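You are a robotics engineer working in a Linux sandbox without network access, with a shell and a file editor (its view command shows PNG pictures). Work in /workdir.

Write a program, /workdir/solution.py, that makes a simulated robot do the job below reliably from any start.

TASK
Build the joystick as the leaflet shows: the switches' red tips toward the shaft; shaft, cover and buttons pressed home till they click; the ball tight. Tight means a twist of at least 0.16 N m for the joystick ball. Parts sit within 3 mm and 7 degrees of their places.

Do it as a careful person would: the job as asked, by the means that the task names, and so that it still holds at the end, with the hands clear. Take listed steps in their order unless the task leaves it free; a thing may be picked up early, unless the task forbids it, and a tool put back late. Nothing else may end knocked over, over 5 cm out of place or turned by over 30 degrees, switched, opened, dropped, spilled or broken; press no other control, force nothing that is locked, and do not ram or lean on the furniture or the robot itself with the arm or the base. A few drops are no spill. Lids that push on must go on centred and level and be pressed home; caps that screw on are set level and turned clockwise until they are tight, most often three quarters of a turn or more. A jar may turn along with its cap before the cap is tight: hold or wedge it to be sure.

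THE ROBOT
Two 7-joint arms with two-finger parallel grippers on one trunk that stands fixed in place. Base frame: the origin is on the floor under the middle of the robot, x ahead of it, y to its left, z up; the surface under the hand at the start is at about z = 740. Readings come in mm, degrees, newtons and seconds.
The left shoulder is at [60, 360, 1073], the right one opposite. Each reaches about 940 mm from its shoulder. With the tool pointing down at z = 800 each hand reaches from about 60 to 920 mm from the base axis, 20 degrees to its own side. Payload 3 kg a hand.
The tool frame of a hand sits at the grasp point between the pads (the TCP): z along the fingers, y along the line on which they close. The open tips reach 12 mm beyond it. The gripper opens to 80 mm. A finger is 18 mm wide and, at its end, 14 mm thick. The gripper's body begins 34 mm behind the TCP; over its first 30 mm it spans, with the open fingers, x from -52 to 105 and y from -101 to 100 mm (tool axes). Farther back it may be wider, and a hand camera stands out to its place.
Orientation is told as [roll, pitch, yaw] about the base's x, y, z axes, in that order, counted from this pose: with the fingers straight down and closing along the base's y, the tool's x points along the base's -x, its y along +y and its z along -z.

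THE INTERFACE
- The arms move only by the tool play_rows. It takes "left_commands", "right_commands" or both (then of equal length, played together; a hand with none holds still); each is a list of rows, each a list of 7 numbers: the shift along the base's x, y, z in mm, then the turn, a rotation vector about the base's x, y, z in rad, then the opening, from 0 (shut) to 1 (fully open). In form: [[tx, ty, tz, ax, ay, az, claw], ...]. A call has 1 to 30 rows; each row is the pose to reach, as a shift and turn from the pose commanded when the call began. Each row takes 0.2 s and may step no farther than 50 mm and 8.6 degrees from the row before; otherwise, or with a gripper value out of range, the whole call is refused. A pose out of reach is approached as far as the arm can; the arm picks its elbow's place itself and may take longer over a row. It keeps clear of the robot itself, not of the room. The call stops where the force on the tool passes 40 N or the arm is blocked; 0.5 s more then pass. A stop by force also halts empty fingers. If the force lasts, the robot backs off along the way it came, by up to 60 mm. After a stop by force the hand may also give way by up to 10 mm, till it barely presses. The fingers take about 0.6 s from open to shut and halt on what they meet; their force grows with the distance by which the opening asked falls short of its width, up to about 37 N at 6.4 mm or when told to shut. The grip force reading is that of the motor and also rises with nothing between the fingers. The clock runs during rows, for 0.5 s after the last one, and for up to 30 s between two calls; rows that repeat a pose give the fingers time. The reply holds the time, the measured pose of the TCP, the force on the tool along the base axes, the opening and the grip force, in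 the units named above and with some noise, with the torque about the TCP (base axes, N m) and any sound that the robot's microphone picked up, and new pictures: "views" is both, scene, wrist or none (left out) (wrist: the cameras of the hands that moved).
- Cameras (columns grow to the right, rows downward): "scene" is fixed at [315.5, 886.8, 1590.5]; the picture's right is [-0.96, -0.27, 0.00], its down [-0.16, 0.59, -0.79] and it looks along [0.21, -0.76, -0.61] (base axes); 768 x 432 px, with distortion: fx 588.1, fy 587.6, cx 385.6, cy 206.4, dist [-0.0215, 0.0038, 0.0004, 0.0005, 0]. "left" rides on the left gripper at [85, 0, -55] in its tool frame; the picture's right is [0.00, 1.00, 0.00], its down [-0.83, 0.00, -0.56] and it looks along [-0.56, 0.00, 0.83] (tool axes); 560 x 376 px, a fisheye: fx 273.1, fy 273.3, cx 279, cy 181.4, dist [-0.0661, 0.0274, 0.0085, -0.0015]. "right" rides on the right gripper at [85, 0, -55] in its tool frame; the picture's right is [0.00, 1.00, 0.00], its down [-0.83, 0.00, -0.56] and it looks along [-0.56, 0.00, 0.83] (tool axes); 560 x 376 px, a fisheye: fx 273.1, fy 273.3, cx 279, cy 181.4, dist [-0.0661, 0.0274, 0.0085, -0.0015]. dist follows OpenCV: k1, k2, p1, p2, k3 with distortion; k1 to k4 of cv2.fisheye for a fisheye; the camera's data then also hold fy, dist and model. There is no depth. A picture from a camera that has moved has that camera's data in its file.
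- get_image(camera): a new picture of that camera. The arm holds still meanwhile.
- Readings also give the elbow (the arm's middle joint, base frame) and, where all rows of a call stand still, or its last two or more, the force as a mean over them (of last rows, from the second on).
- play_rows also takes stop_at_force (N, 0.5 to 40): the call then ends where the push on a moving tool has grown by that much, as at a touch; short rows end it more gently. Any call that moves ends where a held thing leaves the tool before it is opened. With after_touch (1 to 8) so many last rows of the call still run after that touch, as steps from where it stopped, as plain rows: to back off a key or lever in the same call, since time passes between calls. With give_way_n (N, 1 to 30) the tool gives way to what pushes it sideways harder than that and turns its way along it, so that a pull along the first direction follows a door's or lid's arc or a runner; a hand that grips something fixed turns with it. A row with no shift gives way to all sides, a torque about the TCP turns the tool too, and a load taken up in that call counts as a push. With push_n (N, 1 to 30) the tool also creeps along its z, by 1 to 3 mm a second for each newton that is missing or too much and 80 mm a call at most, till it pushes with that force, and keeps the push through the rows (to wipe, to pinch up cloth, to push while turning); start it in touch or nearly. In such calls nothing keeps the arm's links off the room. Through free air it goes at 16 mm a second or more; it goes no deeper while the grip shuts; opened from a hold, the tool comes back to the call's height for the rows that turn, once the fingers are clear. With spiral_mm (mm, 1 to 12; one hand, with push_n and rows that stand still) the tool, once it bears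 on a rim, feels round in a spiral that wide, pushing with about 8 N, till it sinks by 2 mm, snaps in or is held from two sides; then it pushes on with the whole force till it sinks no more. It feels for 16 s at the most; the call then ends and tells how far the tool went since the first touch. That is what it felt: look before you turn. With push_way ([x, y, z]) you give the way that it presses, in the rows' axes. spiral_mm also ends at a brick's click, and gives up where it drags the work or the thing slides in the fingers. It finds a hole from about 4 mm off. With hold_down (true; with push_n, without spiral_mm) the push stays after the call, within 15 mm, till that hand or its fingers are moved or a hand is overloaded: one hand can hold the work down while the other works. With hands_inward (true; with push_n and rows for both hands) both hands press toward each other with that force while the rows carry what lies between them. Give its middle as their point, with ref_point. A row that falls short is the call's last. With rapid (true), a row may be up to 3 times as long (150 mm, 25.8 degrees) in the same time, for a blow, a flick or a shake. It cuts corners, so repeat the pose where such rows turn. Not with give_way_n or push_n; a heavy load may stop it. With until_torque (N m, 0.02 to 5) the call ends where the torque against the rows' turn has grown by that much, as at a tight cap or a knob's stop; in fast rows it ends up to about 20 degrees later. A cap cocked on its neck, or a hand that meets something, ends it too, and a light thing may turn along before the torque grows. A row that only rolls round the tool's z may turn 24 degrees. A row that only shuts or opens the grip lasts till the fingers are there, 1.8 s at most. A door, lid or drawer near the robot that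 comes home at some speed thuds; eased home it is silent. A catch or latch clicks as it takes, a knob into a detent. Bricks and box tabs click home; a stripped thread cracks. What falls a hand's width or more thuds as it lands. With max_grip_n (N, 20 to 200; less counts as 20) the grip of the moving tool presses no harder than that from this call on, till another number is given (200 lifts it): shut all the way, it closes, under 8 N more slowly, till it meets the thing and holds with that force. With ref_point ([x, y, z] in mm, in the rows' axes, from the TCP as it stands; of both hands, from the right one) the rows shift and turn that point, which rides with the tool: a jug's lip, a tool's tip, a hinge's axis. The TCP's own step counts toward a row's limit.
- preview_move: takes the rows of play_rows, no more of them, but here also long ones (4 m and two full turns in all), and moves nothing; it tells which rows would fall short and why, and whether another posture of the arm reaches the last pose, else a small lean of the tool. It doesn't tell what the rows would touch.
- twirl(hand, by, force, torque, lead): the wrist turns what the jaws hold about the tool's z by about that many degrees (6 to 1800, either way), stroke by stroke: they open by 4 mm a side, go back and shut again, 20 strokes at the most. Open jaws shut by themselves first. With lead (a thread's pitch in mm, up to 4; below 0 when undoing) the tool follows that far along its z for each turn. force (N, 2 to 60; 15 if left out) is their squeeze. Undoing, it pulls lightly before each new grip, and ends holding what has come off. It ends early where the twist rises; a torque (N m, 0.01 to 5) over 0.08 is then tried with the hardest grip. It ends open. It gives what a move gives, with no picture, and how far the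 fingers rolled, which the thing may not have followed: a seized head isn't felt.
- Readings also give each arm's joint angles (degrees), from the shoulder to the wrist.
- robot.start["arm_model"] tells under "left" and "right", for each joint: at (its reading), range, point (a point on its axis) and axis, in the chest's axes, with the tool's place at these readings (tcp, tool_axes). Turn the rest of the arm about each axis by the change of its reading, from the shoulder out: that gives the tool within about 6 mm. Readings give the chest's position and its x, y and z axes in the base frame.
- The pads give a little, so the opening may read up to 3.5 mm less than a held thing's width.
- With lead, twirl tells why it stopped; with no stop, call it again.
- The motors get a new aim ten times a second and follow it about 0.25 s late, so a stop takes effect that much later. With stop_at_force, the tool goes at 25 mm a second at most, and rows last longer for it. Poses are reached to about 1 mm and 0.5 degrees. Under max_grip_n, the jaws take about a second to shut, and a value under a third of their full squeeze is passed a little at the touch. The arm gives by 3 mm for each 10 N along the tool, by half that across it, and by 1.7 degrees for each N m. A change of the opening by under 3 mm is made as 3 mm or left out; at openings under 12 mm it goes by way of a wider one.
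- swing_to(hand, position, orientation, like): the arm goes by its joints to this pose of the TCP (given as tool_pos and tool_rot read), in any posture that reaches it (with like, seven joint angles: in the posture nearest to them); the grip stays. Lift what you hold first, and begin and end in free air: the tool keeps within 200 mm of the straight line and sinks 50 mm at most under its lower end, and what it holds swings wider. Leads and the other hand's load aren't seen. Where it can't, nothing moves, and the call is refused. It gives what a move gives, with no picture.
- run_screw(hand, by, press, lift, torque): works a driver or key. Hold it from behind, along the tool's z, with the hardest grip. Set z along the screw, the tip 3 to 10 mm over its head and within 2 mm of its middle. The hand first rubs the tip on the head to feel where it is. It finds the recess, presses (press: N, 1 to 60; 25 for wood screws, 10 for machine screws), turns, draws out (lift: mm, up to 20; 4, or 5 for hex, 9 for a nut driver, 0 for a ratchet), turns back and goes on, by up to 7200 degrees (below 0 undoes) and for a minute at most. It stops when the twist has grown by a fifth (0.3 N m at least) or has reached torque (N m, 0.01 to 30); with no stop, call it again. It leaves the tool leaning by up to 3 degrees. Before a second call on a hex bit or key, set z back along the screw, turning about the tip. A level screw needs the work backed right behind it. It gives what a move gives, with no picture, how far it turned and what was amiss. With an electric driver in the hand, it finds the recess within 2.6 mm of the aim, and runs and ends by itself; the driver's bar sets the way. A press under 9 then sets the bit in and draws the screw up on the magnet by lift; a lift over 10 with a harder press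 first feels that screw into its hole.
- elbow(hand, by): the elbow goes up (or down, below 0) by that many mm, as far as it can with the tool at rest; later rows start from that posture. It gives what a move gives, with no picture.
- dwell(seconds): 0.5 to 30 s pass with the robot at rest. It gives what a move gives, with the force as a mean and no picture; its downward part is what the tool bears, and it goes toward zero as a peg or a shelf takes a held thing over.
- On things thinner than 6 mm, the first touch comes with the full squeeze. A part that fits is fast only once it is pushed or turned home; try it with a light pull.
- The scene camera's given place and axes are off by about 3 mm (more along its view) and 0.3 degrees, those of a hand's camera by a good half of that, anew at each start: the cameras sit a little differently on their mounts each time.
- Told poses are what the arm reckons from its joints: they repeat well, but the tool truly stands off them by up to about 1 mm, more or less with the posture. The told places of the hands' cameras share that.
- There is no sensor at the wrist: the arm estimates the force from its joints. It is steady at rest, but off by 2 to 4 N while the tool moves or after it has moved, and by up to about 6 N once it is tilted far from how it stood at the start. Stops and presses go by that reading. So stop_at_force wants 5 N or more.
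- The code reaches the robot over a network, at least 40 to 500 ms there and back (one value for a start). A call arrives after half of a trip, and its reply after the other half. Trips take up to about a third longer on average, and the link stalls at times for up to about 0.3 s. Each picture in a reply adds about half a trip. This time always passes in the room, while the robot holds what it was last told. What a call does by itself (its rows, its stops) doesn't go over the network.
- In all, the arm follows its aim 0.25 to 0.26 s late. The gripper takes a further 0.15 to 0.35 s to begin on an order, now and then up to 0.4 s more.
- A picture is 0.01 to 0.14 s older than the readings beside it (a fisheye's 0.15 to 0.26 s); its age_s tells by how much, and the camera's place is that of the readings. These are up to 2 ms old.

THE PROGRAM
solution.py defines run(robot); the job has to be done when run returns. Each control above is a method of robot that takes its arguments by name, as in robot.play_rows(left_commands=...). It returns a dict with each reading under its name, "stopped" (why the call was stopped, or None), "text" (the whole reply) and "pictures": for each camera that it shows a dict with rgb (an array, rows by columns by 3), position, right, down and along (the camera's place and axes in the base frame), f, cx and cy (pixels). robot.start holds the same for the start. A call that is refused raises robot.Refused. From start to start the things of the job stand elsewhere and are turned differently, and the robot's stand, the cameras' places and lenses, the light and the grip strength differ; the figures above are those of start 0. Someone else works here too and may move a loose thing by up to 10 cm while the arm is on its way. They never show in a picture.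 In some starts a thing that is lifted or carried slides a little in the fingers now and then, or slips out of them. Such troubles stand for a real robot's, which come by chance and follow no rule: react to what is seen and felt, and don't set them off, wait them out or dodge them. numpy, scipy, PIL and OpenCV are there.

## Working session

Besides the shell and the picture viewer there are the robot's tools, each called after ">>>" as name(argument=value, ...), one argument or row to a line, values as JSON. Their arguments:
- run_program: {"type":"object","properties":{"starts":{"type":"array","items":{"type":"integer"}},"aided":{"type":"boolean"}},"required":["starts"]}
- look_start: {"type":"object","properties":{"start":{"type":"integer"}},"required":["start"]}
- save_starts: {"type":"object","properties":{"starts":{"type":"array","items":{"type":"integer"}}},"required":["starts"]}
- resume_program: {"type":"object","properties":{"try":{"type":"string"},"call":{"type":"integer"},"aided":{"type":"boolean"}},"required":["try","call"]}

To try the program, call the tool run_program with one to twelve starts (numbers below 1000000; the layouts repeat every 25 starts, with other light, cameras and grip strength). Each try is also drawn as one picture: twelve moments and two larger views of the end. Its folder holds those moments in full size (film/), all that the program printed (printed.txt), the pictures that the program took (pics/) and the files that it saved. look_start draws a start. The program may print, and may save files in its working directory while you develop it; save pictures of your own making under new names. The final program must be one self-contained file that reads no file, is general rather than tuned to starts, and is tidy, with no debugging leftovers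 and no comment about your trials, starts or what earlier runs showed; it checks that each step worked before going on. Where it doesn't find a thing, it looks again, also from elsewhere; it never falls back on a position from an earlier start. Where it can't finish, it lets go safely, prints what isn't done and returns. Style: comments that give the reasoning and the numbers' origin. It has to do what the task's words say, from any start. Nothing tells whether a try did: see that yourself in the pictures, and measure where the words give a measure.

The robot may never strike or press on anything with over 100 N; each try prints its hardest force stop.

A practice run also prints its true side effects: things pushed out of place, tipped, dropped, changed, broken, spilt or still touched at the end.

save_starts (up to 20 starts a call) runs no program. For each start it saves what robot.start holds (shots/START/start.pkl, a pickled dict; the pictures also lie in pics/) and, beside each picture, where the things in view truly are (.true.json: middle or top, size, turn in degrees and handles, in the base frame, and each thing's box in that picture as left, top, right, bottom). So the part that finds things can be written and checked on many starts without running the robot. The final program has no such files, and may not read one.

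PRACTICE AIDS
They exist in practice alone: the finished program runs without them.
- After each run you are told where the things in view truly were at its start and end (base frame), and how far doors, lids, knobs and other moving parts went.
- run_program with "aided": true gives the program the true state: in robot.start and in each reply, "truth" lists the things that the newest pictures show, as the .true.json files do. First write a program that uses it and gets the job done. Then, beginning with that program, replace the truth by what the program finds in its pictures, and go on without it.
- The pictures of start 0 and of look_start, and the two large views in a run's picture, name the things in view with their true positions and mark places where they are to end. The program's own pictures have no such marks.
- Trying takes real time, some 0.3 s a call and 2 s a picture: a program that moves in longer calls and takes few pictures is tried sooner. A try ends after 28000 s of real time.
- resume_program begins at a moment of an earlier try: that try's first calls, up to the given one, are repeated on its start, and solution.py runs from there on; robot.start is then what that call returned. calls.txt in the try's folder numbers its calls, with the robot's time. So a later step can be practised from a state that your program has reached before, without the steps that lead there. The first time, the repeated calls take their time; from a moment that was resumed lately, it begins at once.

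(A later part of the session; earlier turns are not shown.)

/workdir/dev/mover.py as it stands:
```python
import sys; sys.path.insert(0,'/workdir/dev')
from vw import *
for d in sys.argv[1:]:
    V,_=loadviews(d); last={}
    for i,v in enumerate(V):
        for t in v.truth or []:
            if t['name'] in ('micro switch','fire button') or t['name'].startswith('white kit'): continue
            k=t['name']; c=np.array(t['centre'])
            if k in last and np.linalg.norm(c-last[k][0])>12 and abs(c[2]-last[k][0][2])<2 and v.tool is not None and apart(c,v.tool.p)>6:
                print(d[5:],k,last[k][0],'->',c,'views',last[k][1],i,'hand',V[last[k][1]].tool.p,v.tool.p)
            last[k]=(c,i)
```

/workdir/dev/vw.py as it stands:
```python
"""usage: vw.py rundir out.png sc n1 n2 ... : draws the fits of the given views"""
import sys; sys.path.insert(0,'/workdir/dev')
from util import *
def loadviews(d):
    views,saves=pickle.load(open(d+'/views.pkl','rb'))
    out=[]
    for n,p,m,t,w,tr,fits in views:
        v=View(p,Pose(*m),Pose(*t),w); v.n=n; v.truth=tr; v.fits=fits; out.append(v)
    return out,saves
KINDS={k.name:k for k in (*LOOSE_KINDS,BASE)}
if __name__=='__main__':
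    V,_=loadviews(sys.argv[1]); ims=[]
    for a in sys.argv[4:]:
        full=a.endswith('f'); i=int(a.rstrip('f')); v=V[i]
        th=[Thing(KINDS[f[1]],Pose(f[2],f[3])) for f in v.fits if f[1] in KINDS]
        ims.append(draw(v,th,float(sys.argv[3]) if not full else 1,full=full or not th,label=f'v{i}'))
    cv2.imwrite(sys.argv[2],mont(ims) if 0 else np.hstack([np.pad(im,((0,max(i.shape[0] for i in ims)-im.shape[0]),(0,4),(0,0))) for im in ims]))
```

>>> run_program(
  starts=[0,3,5,7,9,10,13,14,15,20,23,24],
  aided=true,
)

```text
start 0: the program ran to its end; ended at 714 s after 389 calls; force stops 0; side effects: none; picture: runs/026_start0/film.png
truly, at the start (base frame, mm): micro switch middle [641.0, -324.0, 745.0], turned 133.0 degrees; micro switch middle [498.0, -168.0, 745.0], turned -47.0 degrees; micro switch middle [612.0, 77.0, 745.0], turned -50.0 degrees; micro switch middle [747.0, -156.0, 745.0], turned 49.0 degrees; centring bush middle [774.0, -78.0, 747.0], turned -137.0 degrees; dust washer middle [702.0, -324.0, 752.0], turned -108.0 degrees; shaft sleeve middle [535.0, -407.0, 746.0], turned 177.0 degrees; joystick shaft middle [721.0, -264.0, 777.0], turned -108.0 degrees; joystick cover middle [757.0, 111.0, 763.0], turned 81.0 degrees; fire button middle [605.0, 16.0, 754.0], turned -77.0 degrees; fire button middle [536.0, 125.0, 754.0], turned 123.0 degrees; joystick ball middle [562.0, 214.0, 756.0], turned 61.0 degrees; blue adapter middle [600.0, 275.0, 748.0], turned -98.0 degrees; parts block middle [712.0, -294.0, 745.0], turned -108.0 degrees; screw tin middle [695.0, 275.0, 750.0], turned -70.0 degrees; joystick base middle [630.0, -130.0, 750.0], turned -90.0 degrees
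truly, at the end (base frame, mm): micro switch middle [605.0, -105.0, 760.0], turned -90.0 degrees; micro switch middle [630.0, -81.0, 760.0], turned 179.0 degrees; micro switch middle [656.0, -105.0, 760.0], turned 90.0 degrees; micro switch middle [630.0, -131.0, 760.0], turned 0.0 degrees; centring bush middle [774.0, -78.0, 747.0], turned -137.0 degrees; dust washer middle [702.0, -324.0, 752.0], turned -108.0 degrees; shaft sleeve middle [535.0, -407.0, 746.0], turned 177.0 degrees; joystick shaft middle [636.0, -137.0, 771.0], turned -9.0 degrees; joystick cover middle [757.0, 111.0, 763.0], turned 81.0 degrees; fire button middle [605.0, 16.0, 754.0], turned -77.0 degrees; fire button middle [536.0, 125.0, 754.0], turned 123.0 degrees; joystick ball middle [562.0, 214.0, 756.0], turned 61.0 degrees; joystick base middle [630.0, -130.0, 750.0], turned -90.0 degrees; leaflet middle [956.0, -91.0, 873.0], turned -96.0 degrees; screw tin middle [695.0, 275.0, 750.0], turned -70.0 degrees; white kit box inner wall middle [463.0, 460.0, 741.0], turned to 0.0 degrees (shut 90.0, open 0.0)
truly, parts that move: white kit box inner wall turns from 90 (shut) to 0 (open) degrees: 0 at the start, 0 to 0 on the way, 0 at the end; white kit box wall top turns from 90 (shut) to 0 (open) degrees: -0 at the start, -0 to -0 on the way, -0 at the end; white kit box right front ear turns from 90 (shut) to 0 (open) degrees: -0 at the start, -0 to -0 on the way, -0 at the end; white kit box front wall turns from 90 (shut) to 0 (open) degrees: -0 at the start, -0 to -0 on the way, -0 at the end; white kit box right side turns from 90 (shut) to 0 (open) degrees: 0 at the start, 0 to 0 on the way, 0 at the end
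Stopped: the shaft could not be fitted. Not done: shaft, bush, cover, button 1, button 2, washer, sleeve, ball
clock 714 real 996 cpu 194

start 3: the program ran to its end; ended at 963 s after 451 calls; force stops 0; side effects: none; picture: runs/026_start3/film.png
truly, at the start (base frame, mm): micro switch middle [578.0, -316.0, 745.0], turned -132.0 degrees; micro switch middle [654.0, -507.0, 745.0], turned -120.0 degrees; micro switch middle [643.0, -35.0, 745.0], turned -7.0 degrees; micro switch middle [827.0, -289.0, 745.0], turned -83.0 degrees; centring bush middle [572.0, -248.0, 747.0], turned 86.0 degrees; dust washer middle [759.0, -509.0, 752.0], turned -90.0 degrees; shaft sleeve middle [850.0, -361.0, 746.0], turned -73.0 degrees; joystick shaft middle [759.0, -446.0, 777.0], turned -90.0 degrees; joystick cover middle [796.0, 1.0, 763.0], turned 21.0 degrees; fire button middle [836.0, -182.0, 754.0], turned -178.0 degrees; fire button middle [855.0, -243.0, 754.0], turned -179.0 degrees; joystick ball middle [612.0, -439.0, 756.0], turned -66.0 degrees; blue adapter middle [700.0, 125.0, 748.0], turned -98.0 degrees; screw tin middle [795.0, 125.0, 750.0], turned -70.0 degrees; white kit box right front ear middle [610.0, 202.0, 741.0], turned to -0.0 degrees (shut 90.0, open 0.0); white kit box right side middle [708.0, 202.0, 741.0], turned to 0.0 degrees (shut 90.0, open 0.0)
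truly, at the end (base frame, mm): micro switch middle [755.0, -256.0, 760.0], turned 90.0 degrees; micro switch middle [730.0, -281.0, 760.0], turned 0.0 degrees; micro switch middle [705.0, -256.0, 760.0], turned -90.0 degrees; micro switch middle [730.0, -231.0, 760.0], turned 180.0 degrees; centring bush middle [731.0, -256.0, 773.0], turned 88.0 degrees; dust washer middle [730.0, -256.0, 796.0], turned 15.0 degrees; shaft sleeve middle [730.0, -255.0, 804.0], turned -58.0 degrees; joystick shaft middle [730.0, -256.0, 788.0], turned 0.0 degrees; joystick cover middle [730.0, -280.0, 772.0], turned -90.0 degrees; fire button middle [709.0, -322.0, 781.0], turned 167.0 degrees; fire button middle [751.0, -322.0, 781.0], turned 166.0 degrees; joystick ball middle [730.0, -256.0, 827.0], turned -51.0 degrees; joystick base middle [730.0, -280.0, 750.0], turned -90.0 degrees; parts block middle [759.0, -477.0, 745.0], turned -90.0 degrees; white kit box inner wall middle [563.0, 310.0, 741.0], turned to 0.0 degrees (shut 90.0, open 0.0); white kit box wall top middle [588.0, 310.0, 741.0], turned to -0.0 degrees (shut 90.0, open 0.0)
truly, parts that move: white kit box right front ear turns from 90 (shut) to 0 (open) degrees: -0 at the start, -0 to -0 on the way, -0 at the end; white kit box right side turns from 90 (shut) to 0 (open) degrees: 0 at the start, 0 to 0 on the way, 0 at the end; white kit box inner wall turns from 90 (shut) to 0 (open) degrees: 0 at the start, 0 to 0 on the way, 0 at the end; white kit box wall top turns from 90 (shut) to 0 (open) degrees: -0 at the start, -0 to -0 on the way, -0 at the end; white kit box left front ear turns from 90 (shut) to 0 (open) degrees: -0 at the start, -0 to -0 on the way, -0 at the end; white kit box right back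 ear turns from 90 (shut) to 0 (open) degrees: 0 at the start, 0 to 0 on the way, 0 at the end
The joystick is built.
clock 963 real 1284 cpu 41

start 5: the program ran to its end; ended at 854 s after 462 calls; force stops 0; side effects: none; picture: runs/026_start5/film.png
truly, at the start (base frame, mm): micro switch middle [740.0, -508.0, 745.0], turned -44.0 degrees; micro switch middle [525.0, -157.0, 745.0], turned 131.0 degrees; micro switch middle [523.0, -261.0, 745.0], turned -98.0 degrees; micro switch middle [440.0, -233.0, 745.0], turned 143.0 degrees; centring bush middle [446.0, -422.0, 747.0], turned 138.0 degrees; dust washer middle [695.0, -422.0, 752.0], turned -94.0 degrees; shaft sleeve middle [637.0, -538.0, 746.0], turned 43.0 degrees; joystick shaft middle [699.0, -359.0, 777.0], turned -94.0 degrees; joystick cover middle [598.0, 48.0, 763.0], turned -178.0 degrees; fire button middle [671.0, -102.0, 754.0], turned 35.0 degrees; fire button middle [577.0, -103.0, 754.0], turned 99.0 degrees; joystick ball middle [738.0, -238.0, 756.0], turned 36.0 degrees; blue adapter middle [600.0, 175.0, 748.0], turned -98.0 degrees; joystick base middle [630.0, -230.0, 750.0], turned -90.0 degrees
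truly, at the end (base frame, mm): micro switch middle [604.0, -204.0, 760.0], turned -93.0 degrees; micro switch middle [631.0, -180.0, 760.0], turned 178.0 degrees; micro switch middle [629.0, -231.0, 760.0], turned -3.0 degrees; micro switch middle [656.0, -206.0, 760.0], turned 87.0 degrees; centring bush middle [630.0, -206.0, 773.0], turned 149.0 degrees; dust washer middle [630.0, -205.0, 796.0], turned 14.0 degrees; shaft sleeve middle [630.0, -205.0, 804.0], turned 86.0 degrees; joystick shaft middle [630.0, -206.0, 788.0], turned -2.0 degrees; joystick cover middle [629.0, -230.0, 772.0], turned -92.0 degrees; fire button middle [648.0, -272.0, 781.0], turned 18.0 degrees; fire button middle [606.0, -271.0, 781.0], turned 66.0 degrees; joystick ball middle [630.0, -206.0, 827.0], turned 28.0 degrees; joystick base middle [629.0, -230.0, 750.0], turned -92.0 degrees; parts block middle [697.0, -391.0, 745.0], turned -94.0 degrees; leaflet middle [884.0, -322.0, 873.0], turned -92.0 degrees; white kit box inner wall middle [463.0, 360.0, 741.0], turned to 0.0 degrees (shut 90.0, open 0.0)
truly, parts that move: white kit box inner wall turns from 90 (shut) to 0 (open) degrees: 0 at the start, 0 to 0 on the way, 0 at the end; white kit box wall top turns from 90 (shut) to 0 (open) degrees: -0 at the start, -0 to -0 on the way, -0 at the end; white kit box front wall turns from 90 (shut) to 0 (open) degrees: -0 at the start, -0 to -0 on the way, -0 at the end; white kit box left front ear turns from 90 (shut) to 0 (open) degrees: -0 at the start, -0 to -0 on the way, -0 at the end; white kit box right side turns from 90 (shut) to 0 (open) degrees: 0 at the start, 0 to 0 on the way, 0 at the end; white kit box right front ear turns from 90 (shut) to 0 (open) degrees: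 -0 at the start, -0 to -0 on the way, -0 at the end; white kit box right back ear turns from 90 (shut) to 0 (open) degrees: 0 at the start, 0 to 0 on the way, 0 at the end
The joystick is built.
clock 854 real 1278 cpu 63

start 7: the program ran to its end; ended at 1244 s after 627 calls; force stops 0; side effects: none; picture: runs/026_start7/film.png
truly, at the start (base frame, mm): micro switch middle [689.0, -308.0, 745.0], turned -54.0 degrees; micro switch middle [921.0, -218.0, 745.0], turned 121.0 degrees; micro switch middle [600.0, -319.0, 745.0], turned 93.0 degrees; micro switch middle [593.0, -246.0, 745.0], turned 34.0 degrees; centring bush middle [736.0, -332.0, 747.0], turned 126.0 degrees; dust washer middle [803.0, -310.0, 752.0], turned -85.0 degrees; shaft sleeve middle [613.0, -108.0, 746.0], turned 69.0 degrees; joystick shaft middle [798.0, -247.0, 777.0], turned -85.0 degrees; joystick cover middle [840.0, 124.0, 763.0], turned -65.0 degrees; fire button middle [643.0, -39.0, 754.0], turned 38.0 degrees; fire button middle [784.0, 1.0, 754.0], turned 87.0 degrees; joystick ball middle [621.0, 98.0, 756.0], turned -43.0 degrees; joystick base middle [780.0, -130.0, 750.0], turned -90.0 degrees; blue adapter middle [750.0, 275.0, 748.0], turned -98.0 degrees; white kit box right front ear middle [660.0, 352.0, 741.0], turned to -0.0 degrees (shut 90.0, open 0.0)
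truly, at the end (base frame, mm): micro switch middle [753.0, -108.0, 760.0], turned -92.0 degrees; micro switch middle [778.0, -133.0, 760.0], turned -1.0 degrees; micro switch middle [804.0, -108.0, 760.0], turned 89.0 degrees; centring bush middle [779.0, -108.0, 773.0], turned 141.0 degrees; dust washer middle [778.0, -107.0, 796.0], turned 2.0 degrees; shaft sleeve middle [778.0, -107.0, 804.0], turned 68.0 degrees; joystick shaft middle [778.0, -108.0, 788.0], turned -1.0 degrees; joystick cover middle [778.0, -132.0, 772.0], turned -91.0 degrees; fire button middle [756.0, -173.0, 781.0], turned 22.0 degrees; fire button middle [798.0, -174.0, 781.0], turned 71.0 degrees; joystick ball middle [778.0, -108.0, 827.0], turned -60.0 degrees; parts block middle [800.0, -279.0, 745.0], turned -85.0 degrees; joystick base middle [778.0, -132.0, 750.0], turned -91.0 degrees; white kit box inner wall middle [613.0, 460.0, 741.0], turned to 0.0 degrees (shut 90.0, open 0.0); white kit box wall top middle [637.0, 460.0, 741.0], turned to -0.0 degrees (shut 90.0, open 0.0)
truly, parts that move: white kit box right front ear turns from 90 (shut) to 0 (open) degrees: -0 at the start, -0 to -0 on the way, -0 at the end; white kit box inner wall turns from 90 (shut) to 0 (open) degrees: 0 at the start, 0 to 0 on the way, 0 at the end; white kit box wall top turns from 90 (shut) to 0 (open) degrees: -0 at the start, -0 to -0 on the way, -0 at the end; white kit box right side turns from 90 (shut) to 0 (open) degrees: 0 at the start, 0 to 0 on the way, 0 at the end
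The joystick is built.
clock 1244 real 1850 cpu 70

start 9: the program ran to its end; ended at 99 s after 53 calls; force stops 0; side effects: none; picture: runs/026_start9/film.png
truly, at the start (base frame, mm): micro switch middle [706.0, -343.0, 745.0], turned -22.0 degrees; micro switch middle [671.0, -221.0, 745.0], turned -14.0 degrees; micro switch middle [879.0, -148.0, 745.0], turned -46.0 degrees; micro switch middle [669.0, 13.0, 745.0], turned -79.0 degrees; centring bush middle [791.0, -461.0, 747.0], turned -164.0 degrees; dust washer middle [786.0, -362.0, 752.0], turned -124.0 degrees; shaft sleeve middle [585.0, -253.0, 746.0], turned -149.0 degrees; joystick shaft middle [821.0, -310.0, 777.0], turned -124.0 degrees; joystick cover middle [714.0, 151.0, 763.0], turned -93.0 degrees; fire button middle [884.0, -68.0, 754.0], turned 51.0 degrees; fire button middle [614.0, -7.0, 754.0], turned -87.0 degrees; joystick ball middle [590.0, -121.0, 756.0], turned -153.0 degrees; white kit box right front ear middle [660.0, 352.0, 741.0], turned to -0.0 degrees (shut 90.0, open 0.0); blue adapter middle [750.0, 275.0, 748.0], turned -98.0 degrees; white kit box right side middle [758.0, 352.0, 741.0], turned to 0.0 degrees (shut 90.0, open 0.0); white kit box inner wall middle [613.0, 460.0, 741.0], turned to 0.0 degrees (shut 90.0, open 0.0)
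truly, at the end (base frame, mm): micro switch middle [706.0, -343.0, 745.0], turned -22.0 degrees; micro switch middle [671.0, -221.0, 745.0], turned -14.0 degrees; micro switch middle [879.0, -148.0, 745.0], turned -46.0 degrees; micro switch middle [669.0, 13.0, 745.0], turned -79.0 degrees; centring bush middle [791.0, -461.0, 747.0], turned -164.0 degrees; dust washer middle [786.0, -362.0, 752.0], turned -124.0 degrees; shaft sleeve middle [585.0, -253.0, 746.0], turned -149.0 degrees; joystick shaft middle [821.0, -310.0, 777.0], turned -124.0 degrees; joystick cover middle [714.0, 151.0, 763.0], turned -93.0 degrees; fire button middle [895.0, -3.0, 754.0], turned 51.0 degrees; fire button middle [614.0, -7.0, 754.0], turned -87.0 degrees; joystick ball middle [590.0, -121.0, 756.0], turned -153.0 degrees; joystick base middle [780.0, -130.0, 750.0], turned -90.0 degrees; leaflet middle [1048.0, -253.0, 873.0], turned -83.0 degrees; parts block middle [804.0, -336.0, 745.0], turned -124.0 degrees; screw tin middle [845.0, 275.0, 750.0], turned -70.0 degrees
truly, parts that move: white kit box right front ear turns from 90 (shut) to 0 (open) degrees: -0 at the start, -0 to -0 on the way, -0 at the end; white kit box right side turns from 90 (shut) to 0 (open) degrees: 0 at the start, 0 to 0 on the way, 0 at the end; white kit box inner wall turns from 90 (shut) to 0 (open) degrees: 0 at the start, 0 to 0 on the way, 0 at the end; white kit box wall top turns from 90 (shut) to 0 (open) degrees: -0 at the start, -0 to -0 on the way, -0 at the end
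Stopped: the button is no longer where it was. Not done: switch 1, switch 2, switch 3, switch 4, shaft, bush, cover, button 1, button 2, washer, sleeve, ball
clock 99 real 166 cpu 25

start 10: the program ran to its end; ended at 964 s after 458 calls; force stops 0; side effects: none; picture: runs/026_start10/film.png
truly, at the start (base frame, mm): micro switch middle [646.0, -324.0, 745.0], turned 1.0 degrees; micro switch middle [573.0, -256.0, 745.0], turned 150.0 degrees; micro switch middle [715.0, -363.0, 745.0], turned -174.0 degrees; micro switch middle [775.0, -310.0, 745.0], turned 151.0 degrees; centring bush middle [690.0, -152.0, 747.0], turned 150.0 degrees; dust washer middle [849.0, -407.0, 752.0], turned -124.0 degrees; shaft sleeve middle [672.0, -408.0, 746.0], turned -5.0 degrees; joystick shaft middle [884.0, -355.0, 777.0], turned -124.0 degrees; joystick cover middle [792.0, 32.0, 763.0], turned -126.0 degrees; fire button middle [625.0, -209.0, 754.0], turned -85.0 degrees; fire button middle [896.0, -107.0, 754.0], turned 153.0 degrees; joystick ball middle [606.0, 11.0, 756.0], turned 83.0 degrees; blue adapter middle [750.0, 225.0, 748.0], turned -98.0 degrees; white kit box right front ear middle [660.0, 302.0, 741.0], turned to -0.0 degrees (shut 90.0, open 0.0); joystick base middle [780.0, -180.0, 750.0], turned -90.0 degrees
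truly, at the end (base frame, mm): micro switch middle [806.0, -157.0, 760.0], turned 87.0 degrees; micro switch middle [755.0, -155.0, 760.0], turned -93.0 degrees; micro switch middle [780.0, -181.0, 760.0], turned -3.0 degrees; micro switch middle [782.0, -130.0, 760.0], turned 178.0 degrees; centring bush middle [781.0, -155.0, 773.0], turned 146.0 degrees; dust washer middle [781.0, -156.0, 796.0], turned 23.0 degrees; shaft sleeve middle [781.0, -155.0, 804.0], turned 9.0 degrees; joystick shaft middle [781.0, -156.0, 788.0], turned -3.0 degrees; joystick cover middle [780.0, -179.0, 772.0], turned -93.0 degrees; fire button middle [799.0, -222.0, 781.0], turned -88.0 degrees; fire button middle [757.0, -220.0, 781.0], turned 136.0 degrees; joystick ball middle [781.0, -156.0, 827.0], turned 65.0 degrees; joystick base middle [780.0, -179.0, 750.0], turned -93.0 degrees; parts block middle [867.0, -381.0, 745.0], turned -124.0 degrees; white kit box inner wall middle [613.0, 410.0, 741.0], turned to 0.0 degrees (shut 90.0, open 0.0); white kit box wall top middle [637.0, 410.0, 741.0], turned to -0.0 degrees (shut 90.0, open 0.0)
truly, parts that move: white kit box right front ear turns from 90 (shut) to 0 (open) degrees: -0 at the start, -0 to -0 on the way, -0 at the end; white kit box inner wall turns from 90 (shut) to 0 (open) degrees: 0 at the start, 0 to 0 on the way, 0 at the end; white kit box wall top turns from 90 (shut) to 0 (open) degrees: -0 at the start, -0 to -0 on the way, -0 at the end; white kit box front wall turns from 90 (shut) to 0 (open) degrees: -0 at the start, -0 to -0 on the way, -0 at the end; white kit box right back ear turns from 90 (shut) to 0 (open) degrees: 0 at the start, 0 to 0 on the way, 0 at the end; white kit box right side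 turns from 90 (shut) to 0 (open) degrees: 0 at the start, 0 to 0 on the way, 0 at the end
The joystick is built.
clock 963 real 1362 cpu 39

start 13: the program ran to its end; ended at 661 s after 389 calls; force stops 0; side effects: none; picture: runs/026_start13/film.png
truly, at the start (base frame, mm): micro switch middle [735.0, -339.0, 745.0], turned 172.0 degrees; micro switch middle [879.0, -194.0, 745.0], turned -155.0 degrees; micro switch middle [579.0, -146.0, 745.0], turned -53.0 degrees; micro switch middle [670.0, -252.0, 745.0], turned -55.0 degrees; centring bush middle [650.0, -437.0, 747.0], turned -21.0 degrees; dust washer middle [901.0, -453.0, 752.0], turned -55.0 degrees; shaft sleeve middle [584.0, -422.0, 746.0], turned -134.0 degrees; joystick shaft middle [866.0, -401.0, 777.0], turned -55.0 degrees; joystick cover middle [830.0, -24.0, 763.0], turned -45.0 degrees; fire button middle [692.0, -87.0, 754.0], turned 180.0 degrees; fire button middle [617.0, 76.0, 754.0], turned 29.0 degrees; joystick ball middle [601.0, -331.0, 756.0], turned -64.0 degrees
truly, at the end (base frame, mm): micro switch middle [780.0, -180.0, 760.0], turned -180.0 degrees; micro switch middle [755.0, -206.0, 760.0], turned -90.0 degrees; micro switch middle [805.0, -206.0, 760.0], turned 89.0 degrees; micro switch middle [780.0, -231.0, 760.0], turned 0.0 degrees; centring bush middle [781.0, -205.0, 773.0], turned -5.0 degrees; dust washer middle [901.0, -453.0, 752.0], turned -55.0 degrees; shaft sleeve middle [584.0, -422.0, 746.0], turned -134.0 degrees; joystick shaft middle [780.0, -206.0, 788.0], turned 0.0 degrees; joystick cover middle [917.0, -6.0, 763.0], turned -45.0 degrees; fire button middle [692.0, -87.0, 754.0], turned 180.0 degrees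; fire button middle [617.0, 76.0, 754.0], turned 29.0 degrees; joystick ball middle [601.0, -331.0, 756.0], turned -64.0 degrees; joystick base middle [780.0, -230.0, 750.0], turned -90.0 degrees; leaflet middle [1101.0, -149.0, 873.0], turned -101.0 degrees; screw tin middle [845.0, 175.0, 750.0], turned -70.0 degrees; blue adapter middle [750.0, 175.0, 748.0], turned -98.0 degrees
truly, parts that move: white kit box inner wall turns from 90 (shut) to 0 (open) degrees: 0 at the start, 0 to 0 on the way, 0 at the end; white kit box wall top turns from 90 (shut) to 0 (open) degrees: -0 at the start, -0 to -0 on the way, -0 at the end; white kit box right front ear turns from 90 (shut) to 0 (open) degrees: -0 at the start, -0 to -0 on the way, -0 at the end; white kit box right back ear turns from 90 (shut) to 0 (open) degrees: 0 at the start, 0 to 0 on the way, 0 at the end
Stopped: the cover could not be fitted. Not done: cover, button 1, button 2, washer, sleeve, ball
clock 661 real 912 cpu 124

start 14: the program ran to its end; ended at 1036 s after 568 calls; force stops 0; side effects: none; picture: runs/026_start14/film.png
truly, at the start (base frame, mm): micro switch middle [847.0, -192.0, 745.0], turned 98.0 degrees; micro switch middle [641.0, -144.0, 745.0], turned -94.0 degrees; micro switch middle [624.0, -437.0, 745.0], turned -70.0 degrees; micro switch middle [606.0, -31.0, 745.0], turned 101.0 degrees; centring bush middle [575.0, -474.0, 747.0], turned -100.0 degrees; dust washer middle [831.0, -469.0, 752.0], turned -65.0 degrees; shaft sleeve middle [637.0, -188.0, 746.0], turned -25.0 degrees; joystick shaft middle [805.0, -412.0, 777.0], turned -65.0 degrees; joystick cover middle [721.0, -32.0, 763.0], turned -172.0 degrees; fire button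 middle [596.0, 25.0, 754.0], turned 76.0 degrees; fire button middle [756.0, 68.0, 754.0], turned 83.0 degrees; joystick ball middle [860.0, -131.0, 756.0], turned -79.0 degrees; white kit box right front ear middle [610.0, 252.0, 741.0], turned to -0.0 degrees (shut 90.0, open 0.0); blue adapter middle [700.0, 175.0, 748.0], turned -98.0 degrees; joystick base middle [730.0, -230.0, 750.0], turned -90.0 degrees; white kit box right side middle [708.0, 252.0, 741.0], turned to 0.0 degrees (shut 90.0, open 0.0)
truly, at the end (base frame, mm): micro switch middle [706.0, -201.0, 760.0], turned -99.0 degrees; micro switch middle [727.0, -230.0, 760.0], turned -9.0 degrees; micro switch middle [756.0, -209.0, 760.0], turned 81.0 degrees; centring bush middle [732.0, -205.0, 773.0], turned -77.0 degrees; dust washer middle [731.0, -204.0, 796.0], turned 5.0 degrees; shaft sleeve middle [731.0, -205.0, 804.0], turned -35.0 degrees; joystick shaft middle [731.0, -205.0, 788.0], turned -10.0 degrees; joystick cover middle [727.0, -228.0, 772.0], turned -99.0 degrees; fire button middle [741.0, -273.0, 781.0], turned 37.0 degrees; fire button middle [700.0, -266.0, 781.0], turned 59.0 degrees; joystick ball middle [731.0, -205.0, 827.0], turned -88.0 degrees; joystick base middle [727.0, -228.0, 750.0], turned -99.0 degrees; parts block middle [818.0, -440.0, 745.0], turned -65.0 degrees; white kit box inner wall middle [563.0, 360.0, 741.0], turned to 0.0 degrees (shut 90.0, open 0.0); white kit box wall top middle [588.0, 360.0, 741.0], turned to -0.0 degrees (shut 90.0, open 0.0); white kit box front wall middle [613.0, 360.0, 741.0], turned to -0.0 degrees (shut 90.0, open 0.0)
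truly, parts that move: white kit box right front ear turns from 90 (shut) to 0 (open) degrees: -0 at the start, -0 to -0 on the way, -0 at the end; white kit box right side turns from 90 (shut) to 0 (open) degrees: 0 at the start, 0 to 0 on the way, 0 at the end; white kit box inner wall turns from 90 (shut) to 0 (open) degrees: 0 at the start, 0 to 0 on the way, 0 at the end; white kit box wall top turns from 90 (shut) to 0 (open) degrees: -0 at the start, -0 to -0 on the way, -0 at the end; white kit box front wall turns from 90 (shut) to 0 (open) degrees: -0 at the start, -0 to -0 on the way, -0 at the end; white kit box right back ear turns from 90 (shut) to 0 (open) degrees: 0 at the start, 0 to 0 on the way, 0 at the end
The joystick is built.
clock 1036 real 1505 cpu 66

start 15: the program ran to its end; ended at 1090 s after 586 calls; force stops 0; side effects: none; picture: runs/026_start15/film.png
truly, at the start (base frame, mm): micro switch middle [601.0, -108.0, 745.0], turned 38.0 degrees; micro switch middle [694.0, -469.0, 745.0], turned 134.0 degrees; micro switch middle [598.0, -42.0, 745.0], turned -74.0 degrees; micro switch middle [837.0, -79.0, 745.0], turned 24.0 degrees; centring bush middle [850.0, -200.0, 747.0], turned -46.0 degrees; dust washer middle [747.0, -352.0, 752.0], turned -92.0 degrees; shaft sleeve middle [677.0, -356.0, 746.0], turned 4.0 degrees; joystick shaft middle [749.0, -289.0, 777.0], turned -92.0 degrees; joystick cover middle [814.0, 61.0, 763.0], turned 85.0 degrees; fire button middle [744.0, 212.0, 754.0], turned -31.0 degrees; fire button middle [544.0, -95.0, 754.0], turned -34.0 degrees; joystick ball middle [606.0, 99.0, 756.0], turned 59.0 degrees; parts block middle [748.0, -321.0, 745.0], turned -92.0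 degrees; blue adapter middle [700.0, 275.0, 748.0], turned -98.0 degrees; white kit box right front ear middle [610.0, 352.0, 741.0], turned to -0.0 degrees (shut 90.0, open 0.0); white kit box right side middle [708.0, 352.0, 741.0], turned to 0.0 degrees (shut 90.0, open 0.0)
truly, at the end (base frame, mm): dust washer middle [730.0, -106.0, 796.0], turned 14.0 degrees; shaft sleeve middle [730.0, -106.0, 804.0], turned 15.0 degrees; joystick cover middle [729.0, -130.0, 772.0], turned -92.0 degrees; fire button middle [707.0, -171.0, 781.0], turned -48.0 degrees; fire button middle [749.0, -173.0, 781.0], turned -51.0 degrees; joystick ball middle [730.0, -106.0, 827.0], turned 42.0 degrees; parts block middle [748.0, -321.0, 745.0], turned -92.0 degrees; joystick base middle [729.0, -130.0, 750.0], turned -92.0 degrees; white kit box inner wall middle [563.0, 460.0, 741.0], turned to 0.0 degrees (shut 90.0, open 0.0); white kit box wall top middle [587.0, 460.0, 741.0], turned to -0.0 degrees (shut 90.0, open 0.0); white kit box right front ear middle [610.0, 352.0, 741.0], turned to -0.0 degrees (shut 90.0, open 0.0); white kit box front wall middle [612.0, 460.0, 741.0], turned to -0.0 degrees (shut 90.0, open 0.0); white kit box left front ear middle [610.0, 568.0, 741.0], turned to -0.0 degrees (shut 90.0, open 0.0)
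truly, parts that move: white kit box right front ear turns from 90 (shut) to 0 (open) degrees: -0 at the start, -0 to -0 on the way, -0 at the end; white kit box right side turns from 90 (shut) to 0 (open) degrees: 0 at the start, 0 to 0 on the way, 0 at the end; white kit box inner wall turns from 90 (shut) to 0 (open) degrees: 0 at the start, 0 to 0 on the way, 0 at the end; white kit box wall top turns from 90 (shut) to 0 (open) degrees: -0 at the start, -0 to -0 on the way, -0 at the end; white kit box right back ear turns from 90 (shut) to 0 (open) degrees: 0 at the start, 0 to 0 on the way, 0 at the end; white kit box front wall turns from 90 (shut) to 0 (open) degrees: -0 at the start, -0 to -0 on the way, -0 at the end; white kit box left front ear turns from 90 (shut) to 0 (open) degrees: -0 at the start, -0 to -0 on the way, -0 at the end
The joystick is built.
clock 1090 real 1611 cpu 86

start 20: the program ran to its end; ended at 104 s after 55 calls; force stops 0; side effects: none; picture: runs/026_start20/film.png
truly, at the start (base frame, mm): micro switch middle [628.0, -329.0, 745.0], turned 86.0 degrees; micro switch middle [526.0, -16.0, 745.0], turned 70.0 degrees; micro switch middle [572.0, -320.0, 745.0], turned -13.0 degrees; micro switch middle [536.0, -377.0, 745.0], turned 129.0 degrees; centring bush middle [479.0, -21.0, 747.0], turned 94.0 degrees; dust washer middle [683.0, -361.0, 752.0], turned -88.0 degrees; shaft sleeve middle [525.0, -212.0, 746.0], turned 176.0 degrees; joystick shaft middle [681.0, -298.0, 777.0], turned -88.0 degrees; joystick cover middle [566.0, 112.0, 763.0], turned -111.0 degrees; fire button middle [562.0, -155.0, 754.0], turned 79.0 degrees; fire button middle [516.0, -80.0, 754.0], turned -64.0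 degrees; joystick ball middle [815.0, 75.0, 756.0], turned -147.0 degrees; joystick base middle [680.0, -130.0, 750.0], turned -90.0 degrees; leaflet middle [927.0, -233.0, 873.0], turned -107.0 degrees; parts block middle [682.0, -329.0, 745.0], turned -88.0 degrees; blue adapter middle [650.0, 275.0, 748.0], turned -98.0 degrees
truly, at the end (base frame, mm): micro switch middle [628.0, -329.0, 745.0], turned 86.0 degrees; micro switch middle [526.0, -16.0, 745.0], turned 70.0 degrees; micro switch middle [572.0, -320.0, 745.0], turned -13.0 degrees; micro switch middle [536.0, -377.0, 745.0], turned 129.0 degrees; centring bush middle [479.0, -21.0, 747.0], turned 94.0 degrees; dust washer middle [683.0, -361.0, 752.0], turned -88.0 degrees; shaft sleeve middle [525.0, -212.0, 746.0], turned 176.0 degrees; joystick shaft middle [681.0, -298.0, 777.0], turned -88.0 degrees; joystick cover middle [566.0, 112.0, 763.0], turned -111.0 degrees; fire button middle [562.0, -155.0, 754.0], turned 79.0 degrees; fire button middle [516.0, -80.0, 754.0], turned -64.0 degrees; joystick ball middle [815.0, 75.0, 756.0], turned -147.0 degrees; parts block middle [682.0, -329.0, 745.0], turned -88.0 degrees; joystick base middle [680.0, -130.0, 750.0], turned -90.0 degrees; screw tin middle [745.0, 275.0, 750.0], turned -70.0 degrees; leaflet middle [927.0, -233.0, 873.0], turned -107.0 degrees
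truly, parts that move: white kit box inner wall turns from 90 (shut) to 0 (open) degrees: 0 at the start, 0 to 0 on the way, 0 at the end; white kit box wall top turns from 90 (shut) to 0 (open) degrees: -0 at the start, -0 to -0 on the way, -0 at the end; white kit box right front ear turns from 90 (shut) to 0 (open) degrees: -0 at the start, -0 to -0 on the way, -0 at the end; white kit box front wall turns from 90 (shut) to 0 (open) degrees: -0 at the start, -0 to -0 on the way, -0 at the end; white kit box right side turns from 90 (shut) to 0 (open) degrees: 0 at the start, 0 to 0 on the way, 0 at the end
Stopped: the left arm falls short of [ 839.   70. 1056.]. Not done: switch 1, switch 2, switch 3, switch 4, shaft, bush, cover, button 1, button 2, washer, sleeve, ball
clock 104 real 209 cpu 24

start 23: the program ran to its end; ended at 1267 s after 584 calls; force stops 0; side effects: none; picture: runs/026_start23/film.png
truly, at the start (base frame, mm): micro switch middle [554.0, -212.0, 745.0], turned -95.0 degrees; micro switch middle [592.0, -266.0, 745.0], turned 107.0 degrees; micro switch middle [532.0, -326.0, 745.0], turned 122.0 degrees; micro switch middle [893.0, -442.0, 745.0], turned -63.0 degrees; centring bush middle [628.0, -360.0, 747.0], turned 1.0 degrees; dust washer middle [739.0, -458.0, 752.0], turned -60.0 degrees; shaft sleeve middle [558.0, -402.0, 746.0], turned -149.0 degrees; joystick shaft middle [707.0, -403.0, 777.0], turned -60.0 degrees; joystick cover middle [803.0, 27.0, 763.0], turned 114.0 degrees; fire button middle [821.0, -103.0, 754.0], turned -169.0 degrees; fire button middle [543.0, 20.0, 754.0], turned -56.0 degrees; joystick ball middle [811.0, -341.0, 756.0], turned 2.0 degrees; blue adapter middle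 [700.0, 175.0, 748.0], turned -98.0 degrees; parts block middle [723.0, -430.0, 745.0], turned -60.0 degrees; joystick base middle [730.0, -230.0, 750.0], turned -90.0 degrees; white kit box right front ear middle [610.0, 252.0, 741.0], turned to -0.0 degrees (shut 90.0, open 0.0)
truly, at the end (base frame, mm): micro switch middle [728.0, -230.0, 760.0], turned -8.0 degrees; micro switch middle [756.0, -209.0, 760.0], turned 81.0 degrees; micro switch middle [735.0, -180.0, 760.0], turned 171.0 degrees; micro switch middle [706.0, -202.0, 760.0], turned -98.0 degrees; centring bush middle [731.0, -205.0, 773.0], turned 8.0 degrees; dust washer middle [736.0, -361.0, 741.0], turned -30.0 degrees; shaft sleeve middle [731.0, -206.0, 786.0], turned -144.0 degrees; joystick shaft middle [731.0, -206.0, 788.0], turned -9.0 degrees; joystick cover middle [728.0, -229.0, 772.0], turned -99.0 degrees; fire button middle [701.0, -268.0, 781.0], turned 167.0 degrees; fire button middle [742.0, -274.0, 781.0], turned -94.0 degrees; joystick ball middle [731.0, -206.0, 827.0], turned 9.0 degrees; joystick base middle [728.0, -229.0, 750.0], turned -99.0 degrees; parts block middle [723.0, -430.0, 745.0], turned -60.0 degrees; white kit box inner wall middle [563.0, 360.0, 741.0], turned to 0.0 degrees (shut 90.0, open 0.0); white kit box wall top middle [587.0, 360.0, 741.0], turned to -0.0 degrees (shut 90.0, open 0.0)
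truly, parts that move: white kit box right front ear turns from 90 (shut) to 0 (open) degrees: -0 at the start, -0 to -0 on the way, -0 at the end; white kit box inner wall turns from 90 (shut) to 0 (open) degrees: 0 at the start, 0 to 0 on the way, 0 at the end; white kit box wall top turns from 90 (shut) to 0 (open) degrees: -0 at the start, -0 to -0 on the way, -0 at the end; white kit box front wall turns from 90 (shut) to 0 (open) degrees: -0 at the start, -0 to -0 on the way, -0 at the end; white kit box right side turns from 90 (shut) to 0 (open) degrees: 0 at the start, 0 to 0 on the way, 0 at the end; white kit box right back ear turns from 90 (shut) to 0 (open) degrees: 0 at the start, 0 to 0 on the way, 0 at the end
The joystick is built.
clock 1267 real 1693 cpu 71

start 24: the program ran to its end; ended at 980 s after 479 calls; force stops 0; side effects: none; picture: runs/026_start24/film.png
truly, at the start (base frame, mm): micro switch middle [553.0, -290.0, 745.0], turned 6.0 degrees; micro switch middle [759.0, -277.0, 745.0], turned -88.0 degrees; micro switch middle [663.0, -7.0, 745.0], turned 88.0 degrees; micro switch middle [601.0, -96.0, 745.0], turned 92.0 degrees; centring bush middle [812.0, -211.0, 747.0], turned -8.0 degrees; dust washer middle [847.0, -339.0, 752.0], turned -96.0 degrees; shaft sleeve middle [690.0, -262.0, 746.0], turned 153.0 degrees; joystick shaft middle [854.0, -277.0, 777.0], turned -96.0 degrees; joystick cover middle [753.0, 119.0, 763.0], turned 16.0 degrees; fire button middle [612.0, -226.0, 754.0], turned 117.0 degrees; fire button middle [615.0, 136.0, 754.0], turned 23.0 degrees; joystick ball middle [546.0, -92.0, 756.0], turned 138.0 degrees; blue adapter middle [700.0, 275.0, 748.0], turned -98.0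 degrees; white kit box right front ear middle [610.0, 352.0, 741.0], turned to -0.0 degrees (shut 90.0, open 0.0); joystick base middle [730.0, -130.0, 750.0], turned -90.0 degrees
truly, at the end (base frame, mm): micro switch middle [733.0, -80.0, 760.0], turned 175.0 degrees; micro switch middle [705.0, -103.0, 760.0], turned -95.0 degrees; micro switch middle [729.0, -131.0, 760.0], turned -5.0 degrees; micro switch middle [756.0, -108.0, 760.0], turned 84.0 degrees; dust washer middle [731.0, -106.0, 796.0], turned 11.0 degrees; shaft sleeve middle [731.0, -106.0, 804.0], turned 163.0 degrees; joystick shaft middle [731.0, -106.0, 788.0], turned -3.0 degrees; joystick cover middle [728.0, -129.0, 772.0], turned -95.0 degrees; fire button middle [704.0, -169.0, 781.0], turned 112.0 degrees; fire button middle [746.0, -173.0, 781.0], turned -12.0 degrees; joystick ball middle [731.0, -106.0, 827.0], turned 117.0 degrees; joystick base middle [728.0, -129.0, 750.0], turned -95.0 degrees; parts block middle [850.0, -309.0, 745.0], turned -96.0 degrees; white kit box inner wall middle [563.0, 460.0, 741.0], turned to 0.0 degrees (shut 90.0, open 0.0); white kit box wall top middle [587.0, 460.0, 741.0], turned to -0.0 degrees (shut 90.0, open 0.0); white kit box right front ear middle [610.0, 352.0, 741.0], turned to -0.0 degrees (shut 90.0, open 0.0)
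truly, parts that move: white kit box right front ear turns from 90 (shut) to 0 (open) degrees: -0 at the start, -0 to -0 on the way, -0 at the end; white kit box inner wall turns from 90 (shut) to 0 (open) degrees: 0 at the start, 0 to 0 on the way, 0 at the end; white kit box wall top turns from 90 (shut) to 0 (open) degrees: -0 at the start, -0 to -0 on the way, -0 at the end; white kit box front wall turns from 90 (shut) to 0 (open) degrees: -0 at the start, -0 to -0 on the way, -0 at the end; white kit box right side turns from 90 (shut) to 0 (open) degrees: 0 at the start, 0 to 0 on the way, 0 at the end; white kit box right back ear turns from 90 (shut) to 0 (open) degrees: 0 at the start, 0 to 0 on the way, 0 at the end
The joystick is built.
clock 979 real 1347 cpu 61
```

```bash
cd /workdir; python dev/summ.py runs/026_* | cut -c1-900; python dev/mover.py runs/026_* | cut -c1-200
```

```text
026_start0 | swi1 <<switch 1: the switch slipped out of the fingers>> 0.0 s.90 | swi2 1.3 5.1 1.2 s.73 | swi3 <<switch 3: the switch is no longer where it was>> 0.1 s.79 | swi4 -0.1 s.88 | sha <<shaft: the shaft slipped out of the fingers>> <<shaft: no loose shaft is to be seen>> <<shaft: no loose shaft is to be seen>> <<shaft: no loose shaft is to be seen>> <<shaft: no loose shaft is to be seen>> <<Stopped: the shaft could not be fitted. Not done: shaft, bush, cover, button 1, button 2, >>
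026_start10 Frbut | swi1 -0.1 s.88 | swi2 -0.1 s.67 | swi3 -0.1 s.88 | swi4 -0.1 s.81 | sha 2.5 p1.0/1 s.93 | bus 42 1.5 s.79 | cov Frcov 0.7 p-0.3/1 s.88 | but1 1.7 p-1.7/1 s.86 | but2 1.6 p-2.1/1 s.91 | was 1.4 s.63 | sle -0.8 s.80 | bal -0.5 tw720 tw720 tw673 [twist 0.53] s.75
026_start13 Frswi | swi1 B.53 -0.1 s.81 | swi2 0.3 s.85 | swi3 0.1 s.87 | swi4 2.9 4.0 0.1 s.88 | sha 2.6 p1.0/1 s.88 | bus 43 44 43 43 SP 1.5 s.67 | cov <<cover: the cover is no longer where it was>> <<cover: there is no way to get at the cover>> <<cover: there is no way to get at the cover>> <<cover: there is no way to get at the cover>> <<cover: there is no way to get at the cover>> <<Stopped: the cover could not be fitted. Not done: cover, button 1, button 2, washer, sleev>>
026_start14 Frbal Frswi | swi1 -0.6 s.90 | swi2 <<switch 2: the fingers did not close on the switch as they should>> Frswi 0.0 s.85 | swi3 Frswi -0.1 s.88 | swi4 Frswi -0.3 s.90 | sha 2.6 p1.1/1 s.97 | bus 2.1 s.79 | cov 1.0 p-0.4/1 s.73 | but1 1.7 p-1.3/1 s.95 | but2 Frbut 2.0 p-0.4/1 s.91 | was 1.4 s.69 | sle -0.9 s.83 | bal -0.4 tw720 tw720 tw720 tw2 [twist 0.75] B.44 s.92
026_start15 Frbus Frswi | swi1 -0.3 s.81 | swi2 -0.3 s.77 | swi3 <<switch 3: the fingers did not close on the switch as they should>> -0.1 s.81 | swi4 Frswi 2.4 6.5 2.6 s.90 | sha 2.4 p0.9/1 s.89 | bus 43 43 1.4 s.77 | cov Frcov <<cover: the cover slipped out of the fingers>> 0.5 p-2.6/1 s.94 | but1 1.8 p-2.0/1 s.00 | but2 Flbut 1.6 p-2.2/1 s.98 | was 0.6 s.47 | sle -0.6 s.86 | bal -0.5 tw720 tw720 tw720 tw17 [twist 0.35] s.83
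026_start20 Flbal <<Stopped: the left arm falls short of [ 839.   70. 1056.]. Not done: switch 1, switch 2, sw>>
026_start23 Frbut Frswi | swi1 2.7 6.9 2.8 s.83 | swi2 0.3 s.82 | swi3 0.3 s.88 | swi4 -0.1 s.87 | sha 2.6 p1.4/1 s.92 | bus 1.9 s.58 | cov Frcov 0.7 p-0.7/1 s.87 | but1 2.0 p0.9/1 s.93 | but2 1.7 p0.7/1 s.93 | was <<washer: the washer slipped out of the fingers>> <<washer: no loose washer is to be seen>> <<washer: no loose washer is to be seen>> <<washer: no loose washer is to be seen>> <<washer: no loose washer is to be seen>> | sle -2.7 s.25 | bal -0.3 tw720 tw720 tw720 tw2 [twist 0.64] B.46 s.92
026_start24 | swi1 -0.1 s.90 | swi2 2.6 3.8 2.6 -0.1 s.85 | swi3 <<switch 3: the fingers did not close on the switch as they should>> -0.0 s.87 | swi4 Frswi 0.2 s.85 | sha 2.3 p1.3/1 s.90 | bus 2.4 s.85 | cov 1.2 p-0.3/1 s.85 | but1 0.7 p0.7/1 s.98 | but2 1.6 p-1.8/1 s.79 | was 0.9 s.66 | sle -0.9 s.74 | bal -0.1 tw720 tw720 tw673 [twist 0.76] s.00
026_start3 Frbut Frbut | swi1 0.1 s.79 | swi2 0.1 s.85 | swi3 -0.2 s.85 | swi4 0.1 s.87 | sha 2.4 p1.2/1 s.00 | bus 2.3 s.62 | cov 0.8 p-0.6/1 s.89 | but1 0.8 p0.7/1 s.93 | but2 1.9 p0.6/1 s.95 | was 1.4 s.58 | sle -0.7 s.63 | bal 0.1 tw720 tw720 tw674 [twist 0.27] s.96
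026_start5 | swi1 0.1 s.83 | swi2 -0.1 s.79 | swi3 0.2 s.69 | swi4 0.0 s.81 | sha 2.2 p1.0/1 s.92 | bus <<bush: the bush slipped out of the fingers>> 1.2 s.54 | cov 0.8 p-0.6/1 s.88 | but1 2.2 p-1.0/1 s.98 | but2 0.6 p-0.5/1 s.98 | was 13 1.1 s.63 | sle 10 -0.8 s.71 | bal -0.5 tw720 tw720 tw674 [twist 0.70] s.00
026_start7 Frbut Frswi | swi1 -0.2 s.85 | swi2 -0.5 s.71 | swi3 2.5 6.6 5.2 2.5 s.83 | swi4 3.0 3.9 3.1 2.7 3.2 SP -0.3 s.83 | sha 2.7 p1.2/1 s.00 | bus 43 1.7 s.69 | cov Frbut Frbut Frbut Frbut <<cover: there is no way to get at the cover>> Frcov 1.9 p0.5/1 s.91 | but1 2.2 p-2.3/1 s.98 | but2 1.8 p-1.8/1 s.91 | was 0.3 s.52 | sle -0.9 s.86 | bal -0.3 tw720 tw720 tw720 tw1 [twist 0.54] s.90
026_start9 Frbut <<Stopped: the button is no longer where it was. Not done: switch 1, switch 2, switch 3, swi>>
026_start10 joystick cover [792.  32. 763.] -> [740.  13. 763.] views 45 46 hand [805.9  50.8 825.5] [ 779.1 -201.1  859.6]
026_start13 joystick cover [830. -24. 763.] -> [917.  -6. 763.] views 23 24 hand [ 761.4 -204.9  842.8] [ 778.8 -133.6  832.9]
026_start14 joystick ball [ 860. -131.  756.] -> [ 610. -266.  756.] views 13 14 hand [ 860.4 -131.9  810.1] [ 871.9 -190.5  832. ]
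026_start15 centring bush [ 850. -200.  747.] -> [ 835. -285.  747.] views 13 14 hand [ 849.4 -199.5  790.6] [840.5 -76.9 830.6]
026_start15 joystick cover [814.  61. 763.] -> [807.  33. 763.] views 59 60 hand [811.5  36.9 825.4] [634.8  82.4 969.2]
026_start23 joystick cover [803.  27. 763.] -> [639. -49. 763.] views 47 48 hand [812.    6.5 826.3] [ 730.9 -249.4  860.3]
026_start5 centring bush [ 446. -422.  747.] -> [ 456. -411.  747.] views 39 40 hand [ 446.6 -421.9  790.8] [571.1  10.3 969.6]
026_start7 joystick cover [840. 124. 763.] -> [760. 136. 763.] views 12 13 hand [798.9  11.4 847.4] [7.839e+02 5.000e-01 8.047e+02]
026_start7 joystick cover [760. 136. 763.] -> [ 673. -322.  763.] views 62 63 hand [748.4 157.4 826.3] [ 778.8 -153.1  859.8]
```

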